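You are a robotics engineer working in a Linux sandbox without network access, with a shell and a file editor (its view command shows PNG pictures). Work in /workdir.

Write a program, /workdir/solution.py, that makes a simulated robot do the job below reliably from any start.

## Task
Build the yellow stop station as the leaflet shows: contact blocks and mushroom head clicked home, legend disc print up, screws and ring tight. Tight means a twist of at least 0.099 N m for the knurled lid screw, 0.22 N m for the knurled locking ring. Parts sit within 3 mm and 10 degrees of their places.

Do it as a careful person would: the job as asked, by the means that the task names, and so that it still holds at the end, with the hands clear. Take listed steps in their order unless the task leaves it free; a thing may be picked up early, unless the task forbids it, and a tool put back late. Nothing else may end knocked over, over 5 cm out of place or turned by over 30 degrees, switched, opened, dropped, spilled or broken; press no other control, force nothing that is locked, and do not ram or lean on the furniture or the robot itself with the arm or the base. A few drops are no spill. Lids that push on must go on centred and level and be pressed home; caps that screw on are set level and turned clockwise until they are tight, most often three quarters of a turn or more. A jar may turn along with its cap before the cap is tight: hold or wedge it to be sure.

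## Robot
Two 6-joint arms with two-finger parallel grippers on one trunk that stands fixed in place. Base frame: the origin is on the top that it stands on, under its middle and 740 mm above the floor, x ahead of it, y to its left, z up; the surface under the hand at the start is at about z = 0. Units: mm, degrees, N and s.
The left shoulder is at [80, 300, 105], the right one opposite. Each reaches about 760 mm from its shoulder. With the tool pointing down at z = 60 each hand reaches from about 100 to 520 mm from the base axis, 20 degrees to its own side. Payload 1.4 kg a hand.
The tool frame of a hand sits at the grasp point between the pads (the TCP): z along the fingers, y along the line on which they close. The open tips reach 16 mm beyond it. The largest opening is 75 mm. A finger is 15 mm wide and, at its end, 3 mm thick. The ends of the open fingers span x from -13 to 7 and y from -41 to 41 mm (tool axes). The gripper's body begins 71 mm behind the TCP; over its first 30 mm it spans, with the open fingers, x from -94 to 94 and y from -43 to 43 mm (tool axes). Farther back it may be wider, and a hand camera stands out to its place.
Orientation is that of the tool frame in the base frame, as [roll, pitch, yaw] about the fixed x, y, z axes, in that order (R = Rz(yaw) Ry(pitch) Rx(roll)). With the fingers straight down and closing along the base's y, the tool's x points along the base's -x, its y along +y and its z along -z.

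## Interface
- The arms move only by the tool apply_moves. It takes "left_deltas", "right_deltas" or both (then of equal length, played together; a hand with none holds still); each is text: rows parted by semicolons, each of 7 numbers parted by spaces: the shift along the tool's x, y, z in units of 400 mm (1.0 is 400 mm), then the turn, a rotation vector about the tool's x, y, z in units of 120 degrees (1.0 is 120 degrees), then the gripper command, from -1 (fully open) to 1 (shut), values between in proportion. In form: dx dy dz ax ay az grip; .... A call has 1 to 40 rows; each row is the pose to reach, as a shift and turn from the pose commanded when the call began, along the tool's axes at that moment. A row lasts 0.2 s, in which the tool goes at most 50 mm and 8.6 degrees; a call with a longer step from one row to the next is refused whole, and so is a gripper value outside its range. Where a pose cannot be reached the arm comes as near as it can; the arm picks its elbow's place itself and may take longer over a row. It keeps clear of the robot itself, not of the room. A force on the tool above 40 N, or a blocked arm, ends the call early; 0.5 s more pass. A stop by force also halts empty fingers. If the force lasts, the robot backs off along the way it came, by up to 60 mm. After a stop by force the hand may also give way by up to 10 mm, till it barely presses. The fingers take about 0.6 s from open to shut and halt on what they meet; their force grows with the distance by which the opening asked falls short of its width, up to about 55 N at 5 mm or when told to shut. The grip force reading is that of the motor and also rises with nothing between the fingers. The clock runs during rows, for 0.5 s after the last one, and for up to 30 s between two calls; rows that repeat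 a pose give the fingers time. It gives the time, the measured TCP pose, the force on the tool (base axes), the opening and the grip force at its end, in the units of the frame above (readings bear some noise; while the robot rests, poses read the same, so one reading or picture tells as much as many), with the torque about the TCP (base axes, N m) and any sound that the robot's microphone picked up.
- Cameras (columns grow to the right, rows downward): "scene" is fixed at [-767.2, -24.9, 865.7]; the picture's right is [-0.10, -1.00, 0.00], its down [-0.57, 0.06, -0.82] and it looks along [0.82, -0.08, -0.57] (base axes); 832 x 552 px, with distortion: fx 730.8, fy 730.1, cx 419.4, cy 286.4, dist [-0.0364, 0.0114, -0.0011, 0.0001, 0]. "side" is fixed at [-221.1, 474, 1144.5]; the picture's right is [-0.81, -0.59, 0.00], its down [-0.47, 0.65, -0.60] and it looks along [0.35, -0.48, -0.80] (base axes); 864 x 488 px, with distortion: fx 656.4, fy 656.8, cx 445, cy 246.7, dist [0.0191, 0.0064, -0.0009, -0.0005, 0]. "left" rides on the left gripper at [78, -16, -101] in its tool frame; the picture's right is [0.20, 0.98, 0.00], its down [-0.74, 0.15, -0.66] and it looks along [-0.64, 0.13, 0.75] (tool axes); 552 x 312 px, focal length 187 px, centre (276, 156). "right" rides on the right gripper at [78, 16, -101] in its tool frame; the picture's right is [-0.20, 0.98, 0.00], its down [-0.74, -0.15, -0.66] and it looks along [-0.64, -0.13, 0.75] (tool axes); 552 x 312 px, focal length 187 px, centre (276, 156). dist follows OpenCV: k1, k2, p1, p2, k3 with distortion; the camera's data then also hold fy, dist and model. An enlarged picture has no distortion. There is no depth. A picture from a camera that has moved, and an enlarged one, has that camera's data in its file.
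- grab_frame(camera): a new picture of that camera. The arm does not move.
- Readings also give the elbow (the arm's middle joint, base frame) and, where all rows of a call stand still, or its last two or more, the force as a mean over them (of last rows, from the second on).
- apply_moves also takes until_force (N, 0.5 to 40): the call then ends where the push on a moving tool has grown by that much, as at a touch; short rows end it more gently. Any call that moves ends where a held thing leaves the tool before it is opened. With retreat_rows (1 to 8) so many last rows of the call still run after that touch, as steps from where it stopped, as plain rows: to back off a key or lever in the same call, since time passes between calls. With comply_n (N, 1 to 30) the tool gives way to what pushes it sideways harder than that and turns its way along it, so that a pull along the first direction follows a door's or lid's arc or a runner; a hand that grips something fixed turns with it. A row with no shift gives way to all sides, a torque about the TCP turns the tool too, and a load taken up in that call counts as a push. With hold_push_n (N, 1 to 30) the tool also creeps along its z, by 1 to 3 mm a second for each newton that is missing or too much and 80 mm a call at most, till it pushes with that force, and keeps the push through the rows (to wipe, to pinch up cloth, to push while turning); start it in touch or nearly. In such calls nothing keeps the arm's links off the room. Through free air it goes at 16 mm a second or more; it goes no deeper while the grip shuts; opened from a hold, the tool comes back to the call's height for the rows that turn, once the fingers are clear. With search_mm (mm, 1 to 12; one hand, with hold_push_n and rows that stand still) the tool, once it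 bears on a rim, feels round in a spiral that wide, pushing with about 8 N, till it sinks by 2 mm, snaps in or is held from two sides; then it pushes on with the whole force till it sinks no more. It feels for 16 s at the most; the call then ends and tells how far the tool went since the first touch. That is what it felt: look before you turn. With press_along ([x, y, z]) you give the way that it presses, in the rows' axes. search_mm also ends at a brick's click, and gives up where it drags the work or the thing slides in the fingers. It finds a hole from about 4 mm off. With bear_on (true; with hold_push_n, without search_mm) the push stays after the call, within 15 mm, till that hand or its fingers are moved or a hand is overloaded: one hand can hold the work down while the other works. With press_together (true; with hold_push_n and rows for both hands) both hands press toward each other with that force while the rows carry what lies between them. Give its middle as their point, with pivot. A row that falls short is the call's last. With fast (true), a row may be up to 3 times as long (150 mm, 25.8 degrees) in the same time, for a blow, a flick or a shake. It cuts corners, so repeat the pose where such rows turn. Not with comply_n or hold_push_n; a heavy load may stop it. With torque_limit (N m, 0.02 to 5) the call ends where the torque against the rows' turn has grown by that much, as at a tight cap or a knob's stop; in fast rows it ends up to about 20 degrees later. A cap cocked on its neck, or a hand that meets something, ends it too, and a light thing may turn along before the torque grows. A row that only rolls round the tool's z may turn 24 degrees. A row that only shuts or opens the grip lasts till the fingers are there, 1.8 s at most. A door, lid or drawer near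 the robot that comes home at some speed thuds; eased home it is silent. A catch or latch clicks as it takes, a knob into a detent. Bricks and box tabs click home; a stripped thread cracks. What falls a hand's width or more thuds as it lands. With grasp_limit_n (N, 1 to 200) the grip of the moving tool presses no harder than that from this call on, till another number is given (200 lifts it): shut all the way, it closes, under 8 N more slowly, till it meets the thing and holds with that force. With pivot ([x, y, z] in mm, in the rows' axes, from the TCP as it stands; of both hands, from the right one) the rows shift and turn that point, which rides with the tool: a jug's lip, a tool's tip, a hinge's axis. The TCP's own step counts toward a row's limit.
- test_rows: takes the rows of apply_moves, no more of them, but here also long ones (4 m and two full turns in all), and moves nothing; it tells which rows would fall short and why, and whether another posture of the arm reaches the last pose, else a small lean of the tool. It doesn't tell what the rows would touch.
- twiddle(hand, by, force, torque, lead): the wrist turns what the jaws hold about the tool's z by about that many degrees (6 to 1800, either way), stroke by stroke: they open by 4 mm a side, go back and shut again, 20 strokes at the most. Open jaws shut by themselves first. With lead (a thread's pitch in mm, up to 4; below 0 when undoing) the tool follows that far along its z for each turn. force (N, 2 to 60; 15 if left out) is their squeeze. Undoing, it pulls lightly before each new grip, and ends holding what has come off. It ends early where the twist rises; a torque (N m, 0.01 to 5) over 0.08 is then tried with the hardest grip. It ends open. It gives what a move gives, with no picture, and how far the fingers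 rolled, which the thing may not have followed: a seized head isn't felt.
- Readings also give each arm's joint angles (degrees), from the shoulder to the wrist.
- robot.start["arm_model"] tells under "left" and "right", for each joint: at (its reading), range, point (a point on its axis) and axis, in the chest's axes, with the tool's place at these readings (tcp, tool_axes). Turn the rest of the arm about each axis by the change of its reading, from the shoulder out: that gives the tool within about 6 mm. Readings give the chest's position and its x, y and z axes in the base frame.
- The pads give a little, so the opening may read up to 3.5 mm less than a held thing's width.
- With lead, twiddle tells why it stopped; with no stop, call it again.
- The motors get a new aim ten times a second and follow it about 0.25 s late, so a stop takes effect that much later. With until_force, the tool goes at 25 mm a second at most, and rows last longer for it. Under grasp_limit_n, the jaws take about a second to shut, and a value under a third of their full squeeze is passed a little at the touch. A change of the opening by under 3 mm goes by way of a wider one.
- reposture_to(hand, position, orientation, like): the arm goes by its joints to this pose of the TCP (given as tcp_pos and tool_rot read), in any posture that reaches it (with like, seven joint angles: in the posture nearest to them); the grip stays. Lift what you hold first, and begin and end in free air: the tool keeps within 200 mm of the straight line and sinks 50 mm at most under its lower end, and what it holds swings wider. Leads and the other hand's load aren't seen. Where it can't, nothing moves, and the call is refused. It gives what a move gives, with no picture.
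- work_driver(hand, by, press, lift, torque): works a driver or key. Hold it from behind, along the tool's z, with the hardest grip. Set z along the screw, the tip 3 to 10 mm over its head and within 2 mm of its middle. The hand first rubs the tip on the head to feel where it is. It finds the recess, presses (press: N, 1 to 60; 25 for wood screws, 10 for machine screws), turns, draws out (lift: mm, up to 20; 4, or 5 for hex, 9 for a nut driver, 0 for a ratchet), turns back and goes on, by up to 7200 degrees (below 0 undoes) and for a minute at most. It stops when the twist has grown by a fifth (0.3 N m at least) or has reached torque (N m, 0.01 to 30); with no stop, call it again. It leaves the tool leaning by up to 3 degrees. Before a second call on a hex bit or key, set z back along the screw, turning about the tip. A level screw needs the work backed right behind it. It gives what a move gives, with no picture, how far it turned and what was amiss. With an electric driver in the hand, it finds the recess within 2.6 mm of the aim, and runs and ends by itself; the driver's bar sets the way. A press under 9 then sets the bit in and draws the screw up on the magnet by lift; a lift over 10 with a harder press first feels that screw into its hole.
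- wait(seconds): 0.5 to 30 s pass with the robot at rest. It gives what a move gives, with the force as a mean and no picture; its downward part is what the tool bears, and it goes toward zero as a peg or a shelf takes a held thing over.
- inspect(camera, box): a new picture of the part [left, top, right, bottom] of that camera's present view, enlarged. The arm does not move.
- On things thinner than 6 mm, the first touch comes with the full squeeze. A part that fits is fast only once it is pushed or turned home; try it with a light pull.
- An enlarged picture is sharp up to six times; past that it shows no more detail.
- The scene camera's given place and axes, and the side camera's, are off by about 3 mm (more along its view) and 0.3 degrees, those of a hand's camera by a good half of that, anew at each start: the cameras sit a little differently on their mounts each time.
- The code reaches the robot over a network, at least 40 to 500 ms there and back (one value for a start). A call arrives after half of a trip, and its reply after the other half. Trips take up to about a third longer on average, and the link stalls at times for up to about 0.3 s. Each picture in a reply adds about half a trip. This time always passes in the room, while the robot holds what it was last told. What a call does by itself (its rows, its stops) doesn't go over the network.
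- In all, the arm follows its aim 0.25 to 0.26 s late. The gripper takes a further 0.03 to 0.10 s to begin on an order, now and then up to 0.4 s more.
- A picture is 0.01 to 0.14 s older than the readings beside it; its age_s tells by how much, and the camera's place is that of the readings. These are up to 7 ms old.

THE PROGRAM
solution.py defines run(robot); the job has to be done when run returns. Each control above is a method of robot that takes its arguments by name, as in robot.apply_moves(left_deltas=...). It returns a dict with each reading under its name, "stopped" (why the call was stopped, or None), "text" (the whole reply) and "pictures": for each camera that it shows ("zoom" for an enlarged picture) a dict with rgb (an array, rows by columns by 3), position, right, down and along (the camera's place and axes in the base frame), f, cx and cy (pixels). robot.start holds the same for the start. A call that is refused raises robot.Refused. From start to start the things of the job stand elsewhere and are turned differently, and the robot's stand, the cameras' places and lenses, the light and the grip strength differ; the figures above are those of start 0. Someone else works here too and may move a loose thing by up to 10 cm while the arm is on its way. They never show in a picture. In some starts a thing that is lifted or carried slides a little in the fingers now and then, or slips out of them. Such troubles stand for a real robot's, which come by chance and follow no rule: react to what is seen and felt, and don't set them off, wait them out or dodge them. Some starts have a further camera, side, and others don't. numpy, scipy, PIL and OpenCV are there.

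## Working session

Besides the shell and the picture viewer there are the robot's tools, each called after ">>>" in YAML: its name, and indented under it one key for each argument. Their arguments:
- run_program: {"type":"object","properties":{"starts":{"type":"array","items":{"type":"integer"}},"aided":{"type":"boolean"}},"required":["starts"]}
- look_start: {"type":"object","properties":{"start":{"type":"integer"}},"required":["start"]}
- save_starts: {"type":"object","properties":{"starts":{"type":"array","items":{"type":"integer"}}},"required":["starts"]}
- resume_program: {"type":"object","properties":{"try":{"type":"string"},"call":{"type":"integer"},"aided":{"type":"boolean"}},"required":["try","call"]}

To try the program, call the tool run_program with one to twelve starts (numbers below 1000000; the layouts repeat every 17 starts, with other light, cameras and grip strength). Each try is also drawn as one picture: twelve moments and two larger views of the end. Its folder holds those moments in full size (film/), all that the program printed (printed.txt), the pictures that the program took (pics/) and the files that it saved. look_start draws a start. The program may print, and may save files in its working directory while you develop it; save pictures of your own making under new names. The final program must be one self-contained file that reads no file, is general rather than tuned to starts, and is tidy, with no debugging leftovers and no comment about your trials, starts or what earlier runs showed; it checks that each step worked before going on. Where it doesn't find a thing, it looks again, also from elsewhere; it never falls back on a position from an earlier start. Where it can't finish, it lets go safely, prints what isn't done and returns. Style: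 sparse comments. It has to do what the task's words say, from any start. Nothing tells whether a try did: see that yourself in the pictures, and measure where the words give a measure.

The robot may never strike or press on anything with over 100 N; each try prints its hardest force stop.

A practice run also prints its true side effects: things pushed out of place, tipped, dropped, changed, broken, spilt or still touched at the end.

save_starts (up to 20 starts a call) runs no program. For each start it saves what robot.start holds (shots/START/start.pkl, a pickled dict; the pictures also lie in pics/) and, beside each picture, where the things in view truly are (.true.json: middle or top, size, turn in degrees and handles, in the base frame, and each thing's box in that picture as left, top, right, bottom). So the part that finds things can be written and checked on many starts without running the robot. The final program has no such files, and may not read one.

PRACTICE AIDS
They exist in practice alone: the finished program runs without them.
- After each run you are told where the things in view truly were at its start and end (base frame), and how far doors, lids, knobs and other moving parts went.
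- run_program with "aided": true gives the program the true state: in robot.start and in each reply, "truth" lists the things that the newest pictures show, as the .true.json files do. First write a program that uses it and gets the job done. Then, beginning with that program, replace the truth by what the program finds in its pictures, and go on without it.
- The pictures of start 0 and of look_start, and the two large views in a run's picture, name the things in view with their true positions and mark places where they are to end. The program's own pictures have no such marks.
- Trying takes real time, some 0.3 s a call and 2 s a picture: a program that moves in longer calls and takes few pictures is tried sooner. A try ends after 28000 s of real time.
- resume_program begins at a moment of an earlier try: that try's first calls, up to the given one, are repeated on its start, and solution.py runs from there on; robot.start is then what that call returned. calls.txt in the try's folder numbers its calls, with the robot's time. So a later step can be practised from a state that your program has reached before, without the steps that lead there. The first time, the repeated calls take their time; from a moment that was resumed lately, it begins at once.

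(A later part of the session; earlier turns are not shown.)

```bash
cd /workdir; ls; wc -l src/*
```

```text
build.py
dev
mont.py
old
pics
runs
shots
show.py
solution.py
src
start0
   107 src/a_geometry.py
   145 src/b_shapes.py
   166 src/c_vision.py
   184 src/d_world.py
   203 src/e_arm.py
   127 src/f_kinds.py
   241 src/g_planning.py
   240 src/h_search.py
   142 src/i_survey.py
   162 src/j_handling.py
   237 src/k_job.py
    69 src/z_debug.py
  2023 total
## Full program (src a..k), run() in k_job.py has #dbg scaffolding (final must restore `world = World(robot)`, `insist(world, survey)`). dev/noside file => even starts drop the side cam
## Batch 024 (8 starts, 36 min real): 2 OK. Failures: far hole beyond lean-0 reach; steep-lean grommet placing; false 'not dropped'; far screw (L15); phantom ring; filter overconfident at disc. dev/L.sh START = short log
```

```bash
cd /workdir; cat src/a_geometry.py src/b_shapes.py
```

```text
"""Assembles the stop station: contact blocks, grommets, lid, screws, legend disc, ring and mushroom head.

Parts are located by fitting their outlines to pictures. Every fit also refines one Kalman filter that holds the
parts' poses together with the errors of the arms and cameras. Units are mm, degrees and N.
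"""
import collections
import contextlib
import functools
import itertools

import cv2
import numpy as np
from scipy.spatial import ConvexHull
from scipy.spatial.transform import Rotation

# ---------------------------------------------------------------------------------------------- geometry

inv, norm = np.linalg.inv, np.linalg.norm


def turn(axis, degrees):
    a, i = np.radians(degrees), "xyz".index(axis)
    j, k = (i + 1) % 3, (i + 2) % 3
    M = np.zeros(np.shape(a) + (4, 4))
    M[..., i, i] = M[..., 3, 3] = 1
    M[..., j, j] = M[..., k, k] = np.cos(a)
    M[..., k, j], M[..., j, k] = np.sin(a), -np.sin(a)
    return M


def shift(x=0.0, y=0.0, z=0.0):
    M = np.tile(np.eye(4), np.broadcast(x, y, z).shape + (1, 1))
    M[..., 0, 3], M[..., 1, 3], M[..., 2, 3] = x, y, z
    return M


def frame(axes, origin):
    return np.r_[np.c_[axes, origin], [[0, 0, 0, 1]]]


def twist(x):
    return frame(Rotation.from_rotvec(x[3:], degrees=True).as_matrix(), x[:3])


def untwist(M):
    return np.r_[M[:3, 3], Rotation.from_matrix(M[:3, :3]).as_rotvec(degrees=True)]


def adjoint(M):
    A = np.kron(np.eye(2), M[:3, :3])
    A[:3, 3:] = np.radians(np.cross(M[:3, 3], M[:3, :3].T).T)
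    return A


def move(M, points):
    return np.asarray(points) @ np.swapaxes(M[..., :3, :3], -1, -2) + M[..., None, :3, 3]


def blend(a, b, share):
    return a @ twist(share * untwist(inv(a) @ b))


def spread(pose, across, up, tilt, yaw):
    """Covariance, in a pose's own axes, of errors that are given about the vertical."""
    R = np.kron(np.eye(2), pose[:3, :3])
    return R.T @ np.diag(np.square([across, across, up, tilt, tilt, yaw])) @ R


SHOULDER = {"left": np.array([60.0, 300, 105]), "right": np.array([60.0, -300, 105])}
LOWEST, HIGHEST = np.array([-148.0, -88, 2, -88, 2, -118]), np.array([148.0, 118, 175, 88, 178, 118])
JOINT_AXES = np.array([[0, 0, 1], [0, 1, 0], [0, 1, 0], [0, 1, 0], [0, 0, -1], [1, 0, 0]])
FLANGE = turn("y", 90) @ shift(44, 0, 166.2)


def links(side, q):
    """The frames of the six joints and of the tool."""
    q = np.moveaxis(q, -1, 0)
    steps = [shift(*SHOULDER[side]) @ turn("z", q[0]), shift(20) @ turn("y", q[1]),
             shift(z=264) @ turn("y", q[2] - 90), shift(245, 0, 60) @ turn("y", q[3]),
             shift(74) @ turn("z", 90 - q[4]), turn("x", q[5]), FLANGE]
    return np.stack(list(itertools.accumulate(steps, np.matmul)), -3)


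def forward(side, q):
    return links(side, q)[..., 6, :, :]


def inverse(side, pose):
    """Joint angles for tool poses; nan where they are out of reach."""
    wrist = pose @ inv(FLANGE)
    x, y, z = np.moveaxis(wrist[..., :3, 3] - SHOULDER[side], -1, 0)
    swing = np.degrees(np.arctan2(y, x))
    L = turn("z", -swing) @ wrist
    aside = np.degrees(np.arcsin(np.clip(L[..., 1, 0], -1, 1)))
    pitch = (np.degrees(np.arctan2(-L[..., 2, 0], L[..., 0, 0])) + 90) % 360 - 90
    roll = np.degrees(np.arctan2(-L[..., 1, 2], L[..., 1, 1]))
    out, up = np.hypot(x, y) - 20 - 74 * np.cos(np.radians(pitch)), z + 74 * np.sin(np.radians(pitch))
    span, fore = np.hypot(out, up), np.hypot(245, 60)
    with np.errstate(invalid="ignore"):
        shoulder = np.degrees(np.arctan2(out, up) - np.arccos((span**2 + 264**2 - fore**2) / (2 * span * 264)))
        elbow = 180 - np.degrees(np.arccos((264**2 + fore**2 - span**2) / (2 * 264 * fore)) - np.arctan2(60, 245))
    return np.stack([swing, shoulder, elbow, pitch + 90 - shoulder - elbow, 90 - aside, roll], -1)


def jacobian(side, q, pose):
    """How a frame carried by the tool shifts and turns, in its own axes, per degree of each joint."""
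    return np.stack([adjoint(inv(pose) @ F)[:, 3:] @ a for F, a in zip(links(side, q), JOINT_AXES)], 1)
# ---------------------------------------------------------------------------------------------- shapes

COLOURS = dict(table=(120, 138, 155), black=(20, 20, 20), white=(165, 160, 150), steel=(125, 121, 118),
               red=(160, 28, 28), green=(20, 95, 50), yellow=(200, 135, 2), brass=(130, 90, 15), rubber=(66, 66, 67),
               lemon=(170, 150, 10), finger=(45, 45, 45), grey=(95, 95, 98), hole=(25, 18, 8), shade=(70, 68, 64),
               unknown=(0, 0, 0))
MATERIAL = {name: i for i, name in enumerate(COLOURS)}


class Solid:
    """The convex hull of some points. weight and crease tell how far its outline and its folds can be trusted."""

    def __init__(self, points, material, weight=1.0, crease=0.0):
        self.points = np.array(points, float).reshape(-1, 3)
        self.material, self.weight, self.crease = material, weight, crease
        hull = ConvexHull(self.points)
        planes, face = np.unique(hull.equations.round(5) + 0.0, axis=0, return_inverse=True)
        self.normals, self.offsets, face = planes[:, :3], -planes[:, 3], face.ravel()
        edges = np.concatenate([np.c_[hull.simplices[:, k - 1], hull.simplices[:, k - 2], face,
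                                      face[hull.neighbors[:, k]]] for k in range(3)])
        self.edges = edges[edges[:, 2] < edges[:, 3]]

    def moved(self, pose, weight=1.0):
        return Solid(move(pose, self.points), self.material, self.weight * weight, self.crease)


def outline_at(z, x0, x1, y0, y1, cut=0.0):
    corners = itertools.product(((x0, 1), (x1, -1)), ((y0, 1), (y1, -1)))
    return [p for (x, i), (y, j) in corners for p in ((x + i * cut, y, z), (x, y + j * cut, z))]


def box(x0, x1, y0, y1, z0, z1, material, cut=0.0, **trust):
    return Solid([outline_at(z, x0, x1, y0, y1, cut) for z in (z0, z1)], material, **trust)


def lathe(profile, material, at=np.eye(4), sides=24, **trust):
    a, grow = np.arange(sides) * 2 * np.pi / sides, 1 + (np.pi / sides)**2 / 3
    rings = [np.c_[grow * r * np.cos(a), grow * r * np.sin(a), np.full(sides, z)] for r, z in profile]
    return Solid(move(at, rings), material, **trust)


def cylinder(radius, z0, z1, material, at=np.eye(4), sides=24, **trust):
    return lathe([(radius, z0), (radius, z1)], material, at, sides, **trust)


class Model:
    def __init__(self, solids):
        self.solids = solids
        first = np.cumsum([(0, 0)] + [(len(s.points), len(s.normals)) for s in solids], 0)
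        self.points, self.firsts = np.concatenate([s.points for s in solids]), first[1:-1, 0]
        self.normals = np.concatenate([s.normals for s in solids])
        self.offsets = np.concatenate([s.offsets for s in solids])
        self.edges = np.concatenate([s.edges + k.repeat(2) for s, k in zip(solids, first)])
        self.owner = np.repeat(np.arange(len(solids)), [len(s.edges) for s in solids])
        self.centres = np.array([s.points.mean(0) for s in solids])
        self.radii = np.array([norm(s.points - c, axis=1).max() for s, c in zip(solids, self.centres)])
        self.material = np.array([MATERIAL[s.material] for s in solids])
        self.weight, self.crease = np.array([(s.weight, s.crease) for s in solids]).T
        self.sharp = np.repeat(self.weight > 0, [len(s.points) for s in solids])
        self.middle = (self.points[self.sharp].min(0) + self.points[self.sharp].max(0)) / 2
        self.size = norm(self.points - self.middle, axis=1).max()

    def cast(self, pose, rays):
        """Depth, solid and face normal that each camera ray meets first."""
        eye, ways = inv(pose)[:3, 3], np.asarray(rays) @ pose[:3, :3]
        depth, solid, normal = np.full(len(rays), np.inf), np.full(len(rays), -1), np.zeros((len(rays), 3))
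        centres = self.centres - eye
        near = (centres**2).sum(1) - (ways @ centres.T)**2 / (ways**2).sum(1)[:, None] < self.radii**2
        for i in np.flatnonzero(near.any(0)):
            s, k = self.solids[i], np.flatnonzero(near[:, i])
            slope = ways[k] @ s.normals.T
            t = (s.offsets - s.normals @ eye) / np.where(slope == 0, 1e-12, slope)
            entries = np.where(slope < 0, t, -np.inf)
            entry = entries.max(1)
            hit = (entry > 0) & (entry < np.where(slope >= 0, t, np.inf).min(1)) & (entry < depth[k] - 1e-4)
            depth[k[hit]], solid[k[hit]], normal[k[hit]] = entry[hit], i, s.normals[entries.argmax(1)[hit]]
        return depth, solid, normal


def base_solids():
    solids = [box(-70, 70, -60, 60, 0, 10, "steel", 6, weight=0), box(-36, 36, -35, 35, 10, 13.2, "black", weight=0)]
    ribs = [((-26.3, 26.3, 17.2, 20.25), (-27.2, 27.2, 18.5, 21.15)),
            ((23.15, 26.3, -20.25, 20.25), (24.45, 27.2, -21.15, 21.15)),
            ((6.15, 10.85, -19.2, 19.2), (7.45, 9.55, -18.2, 18.2))]
    for foot, top in ribs:
        solids += [box(*foot, 13.2, 18.8, "shade", weight=0.3),
                   Solid([outline_at(18.8, *foot), outline_at(20, *top)], "white")]
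    solids += [box(-37, 37, 33.2, 36, 10, 42, "black"), box(34.2, 37, -8.3, 8.3, 10, 24, "black")]
    for s in (1, -1):
        solids += [box(34.2, 37, s * 8.3, s * 33.2, 10, 42, "black"),
                   lathe([(5.25, 13), (5.25, 46.3), (4.2, 47.3)], "black", shift(28, s * 27), 12)]
    return solids + [s.moved(turn("z", 180)) for s in solids[2:]]


def block_solids(colour):
    body = [outline_at(z, -5.82 + b, 5.82 - b, -16.82 + b, 16.82 - b) for z, b in ((0, 0), (38.7, 0), (39.8, 1.1))]
    return [Solid(body, colour), box(-2.6, 2.6, -4, 4, 39.8, 43.2, "white")] + [
        cylinder(2.9, 39.8, 40.2, "steel", shift(y=y), 12) for y in (11.5, -11.5)]


def grommet_solids():
    boss = shift(z=9.6) @ turn("y", 90)
    half = [box(1.9, 4.9, -10.5, 10.5, 0, 18.8, "rubber", crease=0.4),
            lathe([(6, 4.9), (6, 6.75), (5.2, 7.55)], "rubber", boss, 16), cylinder(2.8, 6.5, 7.56, "black", boss, 12)]
    return [box(-1.9, 1.9, -7.7, 7.7, 1.9, 18.8, "rubber", crease=0.4)] + half + [s.moved(turn("z", 180)) for s in half]


def lid_solids():
    return [box(-37, 37, -35.95, 35.95, 0, 33.95, "yellow", 1.85),
            lathe([(10.3, 33.95), (10.3, 47.3), (9.3, 48.3)], "black"),
            lathe([(5, 48.3), (5, 58.5), (4, 59.5)], "white", sides=16)] + [
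        cylinder(2.1, 33, 33.96, "hole", shift(s * 28, s * 27), 12, weight=1.2) for s in (1, -1)]


def screw_solids():
    return [cylinder(7.7, 0, 13.65, "brass"), cylinder(1.7, -33.55, 0, "brass", sides=12)]


def disc_solids():
    return [cylinder(28.3, 0, 2, "lemon", sides=40), cylinder(11.1, 1, 2.01, "unknown", sides=32, weight=0.5)]


def ring_solids():
    return [cylinder(15.65, 0, 9.9, "table", sides=32, crease=0.3), cylinder(15.65, 9.9, 9.95, "steel", sides=32),
            cylinder(11.6, 9, 9.96, "table", sides=32, weight=0.25)]


def head_solids():
    return [lathe([(18.7, 10.2), (19.1, 11.2), (19.1, 17.7), (15, 21.5)], "red", sides=32),
            cylinder(11.2, 0, 10.2, "red")]


def holder_solids():
    return [box(-80, 80, -20, 20, 0, 18, "grey", 4, crease=0.5)] + [
        cylinder(2.6, 17, 18.01, "black", shift(x), 12) for x in (-65, -25)]


@functools.lru_cache(8)
def finger_model(gap):
    sections = [[(6, 0, 12.3), (6.1, 2.75, 12.3), (-6.1, 1.5, 12.3), (-6.1, 0, 12.3)],
                [(6, 0.65, -13.6), (5.95, 7.4, -13.6), (-28, 3.6, -13.6), (-28, 0.6, -13.6)],
                [(6, 3.7, -55), (6.5, 24.2, -55), (-73, 11, -55), (-73, 5, -55)]]
    sections = np.array(sections) + [0, gap / 2, 0]
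    fingers = [Solid(sections[k:k + 2] * [1, s, 1], "finger") for k in (0, 1) for s in (1, -1)]
    return Model(fingers + [box(-94, 10, -62, 62, -95, -55, "finger", weight=0)])
```

```bash
cd /workdir; cat src/c_vision.py src/d_world.py
```

```text
# ---------------------------------------------------------------------------------------------- outline fitting


def features(rgb):
    """Log brightness and two colour opponents, which shadows leave nearly unchanged."""
    r, g, b = np.moveaxis(np.asarray(rgb, np.float32), -1, 0)
    total = r + g + b + 60
    return np.stack([np.log(0.3 * r + 0.59 * g + 0.11 * b + 15), 4 * (r - g) / total, 2 * (r + g - 2 * b) / total], -1)


def expected_contrasts():
    f = features(list(COLOURS.values()))
    steps = f[:, None] - f[None]
    steps[..., 0] = np.sign(steps[..., 0]) * np.maximum(abs(steps[..., 0]) - 0.3, 0)
    return steps


CONTRAST = expected_contrasts()


def picture_pose(picture):
    axes = Rotation.from_matrix(np.c_[picture["right"], picture["down"], picture["along"]]).as_matrix()
    return frame(axes, picture["position"])


class View:
    def __init__(self, picture):
        self.rgb, self.focal = picture["rgb"], picture["f"]
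        self.centre, self.size = np.array([picture["cx"], picture["cy"]]) - 0.5, np.array(self.rgb.shape[1::-1])
        self.features = cv2.GaussianBlur(features(self.rgb), (0, 0), 0.7)

    def project(self, points):
        return points[..., :2] / np.maximum(points[..., 2:], 1) * self.focal + self.centre

    def rays(self, pixels):
        return np.c_[(np.asarray(pixels) - self.centre) / self.focal, np.ones(len(pixels))]

    def sample(self, pixels):
        u, v = np.moveaxis(pixels.astype(np.float32), -1, 0)
        return cv2.remap(self.features, u, v, cv2.INTER_LINEAR, borderMode=cv2.BORDER_REPLICATE)

    def sample_at(self, points, image, outside):
        """An image's values where a table of points appears."""
        u, v = np.moveaxis(np.clip(self.project(points), -9, 9999).astype(np.float32), -1, 0)
        return cv2.remap(image, u, v, cv2.INTER_LINEAR, borderValue=(outside,) * 4)


class Outline:
    """Points on the edges of a model that a view should show, each with the contrast to expect there."""

    def __init__(self, view, model, pose, others, spacing):
        self.view, edges, owner = view, model.edges, model.owner
        facing = model.normals @ inv(pose)[:3, 3] > model.offsets
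        a, b = facing[edges[:, 2]], facing[edges[:, 3]]
        sharp = (model.normals[edges[:, 2]] * model.normals[edges[:, 3]]).sum(1) < 0.6
        corners = move(pose, model.points)
        e = np.flatnonzero(((a != b) | (a & b & sharp & (model.crease[owner] > 0))) & (model.weight[owner] > 0)
                           & (corners[edges[:, :2], 2].min(1) > 20))
        along = view.project(corners[edges[e, 1]]) - view.project(corners[edges[e, 0]])
        length = np.minimum(norm(along, axis=1), 2000) + 1e-9
        marks = np.arange(spacing / 2, length.sum(), spacing)
        k = np.searchsorted(np.cumsum(length), marks)
        rest, e = ((np.cumsum(length)[k] - marks) / length[k])[:, None], e[k]
        points, solid = model.points[edges[e, 0]] * rest + model.points[edges[e, 1]] * (1 - rest), owner[e]
        pixels, normals = view.project(move(pose, points)), along[k, ::-1] * [1, -1] / norm(along[k], axis=1)[:, None]
        normals *= np.sign(((pixels - view.project(move(pose, model.centres))[solid]) * normals).sum(1))[:, None]

        rays = view.rays(np.r_[pixels - 1.2 * normals, pixels + 1.2 * normals])
        depth, hit, face = model.cast(pose, rays)
        material = np.where(hit < 0, MATERIAL["table"], model.material[hit])
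        for other, other_pose in others:
            other_depth, other_hit, _ = other.cast(other_pose, rays)
            nearer = other_depth < depth
            depth[nearer], hit[nearer], material[nearer] = other_depth[nearer], -1, other.material[other_hit[nearer]]
        (inner, outer), depth, face = material.reshape(2, -1), np.minimum(depth, 1e6).reshape(2, -1), np.split(face, 2)
        shown = (hit[:len(e)] == solid) & (depth[1] > move(pose, points)[:, 2] - 2.5)
        shown &= ((pixels > 3) & (pixels < view.size - 4)).all(1)
        folded = ((face[0] * face[1]).sum(1) < 0.6) | (abs(depth[0] - depth[1]) > 2.5)
        free = (inner == outer) | (inner == MATERIAL["unknown"]) | (outer == MATERIAL["unknown"])
        contrast = CONTRAST[outer, inner]
        size = norm(contrast, axis=1)
        weight = model.weight[solid] * np.where(inner == outer, model.crease[solid] * folded,
                                                np.where(free, 0.6, np.minimum(size / 0.4, 1)))
        k = shown & (weight > 0.05)
        self.points, self.normals, self.weight, self.free = points[k], normals[k], weight[k], free[k]
        self.contrast = contrast[k] / (size[k, None] + 1e-9)
        self.level = np.where(self.free, 0.03, np.clip(0.05 * size[k], 0.022, 0.07))

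    def pixels(self, pose):
        return self.view.project(move(pose, self.points))

    def response(self, gradient):
        signed = np.maximum((gradient * self.contrast[:, None]).sum(2), 0)
        return np.where(self.free[:, None], norm(gradient, axis=2), signed) / self.level[:, None]

    def best_slide(self, pose, reach):
        """The pose slid across the picture, by up to reach pixels, to where the edges match best."""
        step = max(2.0, reach / 18)
        grid = np.arange(-np.ceil(reach / step), np.ceil(reach / step) + 1) * step
        slides = np.stack(np.meshgrid(grid, grid), -1).reshape(-1, 2)
        at, out = self.pixels(pose)[:, None] + slides, 0.75 * step * self.normals[:, None]
        r = self.response((self.view.sample(at + out) - self.view.sample(at - out)) / 3)
        score = self.weight @ (r * r / (1 + r * r)) * (1 - 0.15 * (slides**2).sum(1) / reach**2)
        return shift(*slides[score.argmax()] * move(pose, self.points)[:, 2].mean() / self.view.focal) @ pose

    def find_edges(self, pose, reach):
        pixels, steps = self.pixels(pose), np.arange(-reach - 1.0, reach + 2)
        profile = self.view.sample(pixels[:, None] + steps[:, None] * self.normals[:, None])
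        r = self.response((profile[:, 2:] - profile[:, :-2]) / 2)
        a, b, c = r[:, :-2], r[:, 1:-1], r[:, 2:]
        peaks = np.where((b > a) & (b >= c) & (b > 0.4), b, 0)
        k = np.argsort(-peaks, 1)[:, :4]
        a, b, c, height = (np.take_along_axis(x, k, 1) for x in (a, b, c, peaks))
        fine = np.clip((a - c) / (2 * np.minimum(a - 2 * b + c, -1e-6)), -0.5, 0.5)
        self.found = (pixels * self.normals).sum(1)[:, None] + steps[2:-2][k] + fine
        self.strength = height**2 / (1 + height**2) * np.sqrt(height / (height[:, :1] + 1e-9))

    def misses(self, pose):
        return self.found - (self.pixels(pose) * self.normals).sum(1)[:, None]

    def pull(self, pose, sigma):
        """Information matrix and vector of the found edges, for a twist of the model in its own axes."""
        miss, X = self.misses(pose), move(pose, self.points)
        share = self.strength * np.exp(-0.5 * (miss / sigma)**2)
        total = share.sum(1)
        weight = self.weight * total / (total + 0.15) / (4 * sigma**2)
        slide = np.c_[self.normals, -(self.normals * X[:, :2]).sum(1) / X[:, 2]] * (self.view.focal / X[:, 2:])
        J = np.c_[slide @ pose[:3, :3], np.radians(np.cross(self.points, slide @ pose[:3, :3]))]
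        return J.T @ (J * weight[:, None]), J.T @ (weight * (share * miss).sum(1) / (total + 1e-12))

    def support(self, pose):
        matched = (self.strength * np.exp(-0.5 * (self.misses(pose) / 1.5)**4)).max(1)
        return float(matched @ self.weight / self.weight.sum())


class Fit:
    """A model's pose in a view, from a guess and its covariance. support is the share of its outline found."""

    def __init__(self, view, model, guess, covariance, others=(), start=None):
        self.guess, self.pose = guess, guess if start is None else start
        self.support = self.length = self.surprise = 0.0
        self.covariance, precision = covariance, inv(covariance)
        middle = guess @ shift(*model.middle)
        ray, scale = middle[:3, 3] @ guess[:3, :3], view.focal / max(middle[2, 3], 20)
        bias = np.diag(np.square([0.1, 0.1, 0.1, 0.3, 0.3, 0.3]))
        bias[:3, :3] += np.outer(ray, ray) * 0.004**2
        across = np.eye(2, 3) @ (np.eye(3) - np.outer(middle[:3, 3], [0, 0, 1]) / middle[2, 3]) @ guess[:3, :3]
        across = across @ adjoint(shift(*-model.middle))[:3]
        reach = 3 * scale * np.sqrt(np.linalg.eigvalsh(across @ covariance @ across.T)[-1])
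        for sigma in ([None] if reach > 5 and start is None else []) + [4, 2.5, 1.5, 0.8]:
            self.outline = Outline(view, model, self.pose, others, 4.0 if sigma else 6.0)
            if len(self.outline.points) < 8:
                return
            if sigma is None:
                self.pose = self.outline.best_slide(self.pose, reach)
                continue
            self.outline.find_edges(self.pose, int(2.5 * sigma + 2))
            for _ in range(4):
                H, g = self.outline.pull(self.pose, sigma)
                temper = inv(np.eye(6) + H @ bias)
                self.covariance = inv(temper @ H + precision)
                back = untwist(inv(self.pose) @ guess)
                self.pose = self.pose @ twist(self.covariance @ (temper @ g + precision @ back))
        self.support, self.length = self.outline.support(self.pose), 4 * self.outline.weight.sum() / scale
        error = untwist(inv(guess) @ self.pose)
        self.surprise = np.sqrt(error @ precision @ error)
# ---------------------------------------------------------------------------------------------- the estimate


class Trouble(Exception):
    """A step did not go as planned and may be tried again."""


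class Missing(Trouble):
    """A thing was not found from any viewpoint."""


class Belief:
    """One Gaussian over all unknown offsets and twists."""

    def __init__(self):
        self.mean, self.covariance = np.zeros(0), np.zeros((0, 0))

    def add(self, sigmas):
        index = len(self.mean) + np.arange(len(sigmas))
        self.mean, self.covariance = np.pad(self.mean, (0, len(sigmas))), np.pad(self.covariance, (0, len(sigmas)))
        self.covariance[index, index] = np.square(sigmas)
        return index

    def fade(self, index, keep, covariance):
        self.mean[index] *= keep
        self.covariance[index] *= keep
        self.covariance[:, index] *= keep
        self.covariance[np.ix_(index, index)] += (1 - keep**2) * covariance

    def widen(self, index, covariance):
        self.covariance[np.ix_(index, index)] += covariance

    def matrix(self, terms):
        J = np.zeros((6, len(self.mean)))
        for index, block in terms:
            J[:, index] += block
        return J

    def predict(self, terms):
        J = self.matrix(terms)
        return J @ self.covariance @ J.T + 1e-4 * np.eye(6)

    def update(self, terms, fit):
        before = self.predict(terms)
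        gain = self.covariance @ self.matrix(terms).T @ inv(before)
        self.mean += gain @ untwist(inv(fit.guess) @ fit.pose)
        self.covariance -= gain @ (before - fit.covariance) @ gain.T
        self.covariance = (self.covariance + self.covariance.T) / 2


class Thing:
    """fallen: it may lie any way up. askew: it doesn't rest squarely on the table."""

    def __init__(self, belief, kind):
        self.belief, self.kind, self.model, self.bodies = belief, kind, kind.model, kind.bodies
        self.index, self.anchor, self.hand, self.last = belief.add(np.zeros(6)), None, None, None
        self.free = np.outer(*[[1, 1, 1, 1, 1, not kind.round]] * 2)
        self.fallen = self.askew = False

    def put(self, pose, covariance, hand=None, askew=False):
        self.anchor, self.hand, self.askew = pose, hand, askew
        self.belief.fade(self.index, 0, covariance * self.free)

    def loosen(self, covariance):
        self.belief.widen(self.index, covariance * self.free)

    def lose(self, fallen=False):
        self.last, self.anchor, self.hand = self.pose, None, None
        self.fallen |= fallen

    @property
    def lost(self):
        return self.anchor is None

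    @property
    def leeway(self):
        """How it may have shifted unseen."""
        return self.free * (spread(self.pose, 3, 3, 8, 8) if self.hand or self.askew else spread(self.pose, 4, 0.1, 0.1, 6))

    @property
    def local(self):
        """The pose in the hand that holds it, else in the base frame."""
        self.anchor = self.anchor @ twist(self.belief.mean[self.index])
        self.belief.mean[self.index] = 0
        return self.anchor

    @property
    def pose(self):
        return self.hand.pose @ self.local if self.hand else self.local

    @property
    def middle(self):
        return move(self.pose, [self.model.middle])[0]


class Camera:
    """A fixed camera. Its true pose is the given one times a small unknown twist."""

    def __init__(self, world, name, sigmas=(3, 3, 8, 0.3, 0.3, 0.3)):
        self.world, self.belief, self.name = world, world.belief, name
        picture = world.robot.start["pictures"][name]
        self.given, self.whole, self.mount = picture_pose(picture), View(picture), self.belief.add(sigmas)
        self.tone = None

    @property
    def eye(self):
        return self.given @ twist(self.belief.mean[self.mount])

    def terms(self, pose, hand=None):
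        """How the unknowns act on where a thing at this pose appears."""
        return [(self.mount, -adjoint(inv(pose) @ self.eye))]

    def shoot(self, low=0, high=1e4):
        """A picture enlarged on a box of pixels."""
        size = self.whole.size
        span = size * np.clip(((high - low) / size).max(), 1 / 6, 1)
        corner = np.clip((low + high - span) / 2, 0, size - span)
        reply = self.world.robot.inspect(camera=self.name, box=[int(round(v)) for v in (*corner, *(corner + span))])
        self.given = picture_pose(reply["pictures"]["zoom"])
        return View(reply["pictures"]["zoom"])

    def shoot_at(self, points, border):
        X = move(inv(self.eye), points)
        pixels, border = self.whole.project(X), border * self.whole.focal / max(X[:, 2].mean(), 50) + 4
        return self.shoot(np.maximum(pixels.min(0) - border, 0), np.minimum(pixels.max(0) + border, self.whole.size))

    def doubt(self, thing):
        """By how many mm a thing may appear beside where it is expected."""
        spread = self.belief.predict(self.terms(thing.pose, thing.hand) + [(thing.index, np.eye(6))])[:3, :3]
        ray = inv(thing.pose)[:3] @ self.eye[:, 3]
        return np.sqrt(np.trace(spread) - ray @ spread @ ray / (ray @ ray))

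    def around(self, *things):
        """Models and poses in the view of all but these things."""
        others = [(t.model, t.pose) for t in self.world.known() if t not in things]
        others += [(finger_model(arm.gap), arm.pose) for arm in self.world.arms]
        return [(model, inv(self.eye) @ pose) for model, pose in others]

    def behind(self, point, *things):
        """Where the ray through a point first meets the table or a thing other than these, and the material there."""
        eye = self.eye
        ray = move(inv(eye), [point])
        hits = [(eye[2, 3] / (eye[2, 3] - point[2]), "table")]
        for model, pose in self.around(*things):
            depth, solid, _ = model.cast(pose, ray)
            hits.append((depth[0], model.solids[solid[0]].material))
        depth, material = min(hits)
        return move(eye, depth * ray)[0], material

    def loosen(self):
        """Allows for a larger error in where the camera is."""

    def measure(self, view, thing, start=None):
        """Fits the thing in the view, allowing that it has shifted, and updates the belief if it is there."""
        terms, strict = self.terms(thing.pose, thing.hand) + [(thing.index, np.eye(6))], self.belief.covariance.copy()
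        guess, others = inv(self.eye) @ thing.pose, self.around(thing)
        start = None if start is None else inv(self.eye) @ start
        fit = first = Fit(view, thing.model, guess, self.belief.predict(terms), others, start)
        if fit.support < 0.8 or fit.surprise > 4:
            thing.loosen(thing.leeway)
            if not thing.hand:
                self.loosen()
            loose = Fit(view, thing.model, guess, self.belief.predict(terms), others, start)
            if loose.support > fit.support + (0.07 if fit.surprise < 4 else -0.02):
                fit = loose
        good = fit.support > thing.kind.least and fit.surprise < 6
        debug_fit(self, view, thing, fit, good, fit is not first)  #dbg
        if fit is first or not good:
            self.belief.covariance = strict
        if good:
            self.belief.update(terms, fit)
        return good

    def view_of(self, *things, border=8.0):
        return self.shoot_at(np.concatenate([move(t.pose, t.model.points[t.model.sharp]) for t in things]), border)

    def best_of(self, view, thing, poses, covariance, handicaps=0.0):
        """Of the fits from several poses the best one, as its support and its pose."""
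        others = self.around(thing)
        fits = [Fit(view, thing.model, seen, covariance, others, seen) for seen in inv(self.eye) @ np.array(poses)]
        log("    best_of", thing.kind.name, np.array([fit.support for fit in fits]))  #dbg
        fit = fits[np.argmax(np.array([fit.support for fit in fits]) - handicaps)]
        debug_fit(self, view, thing, fit, True)  #dbg
        return fit.support, self.eye @ fit.pose
```

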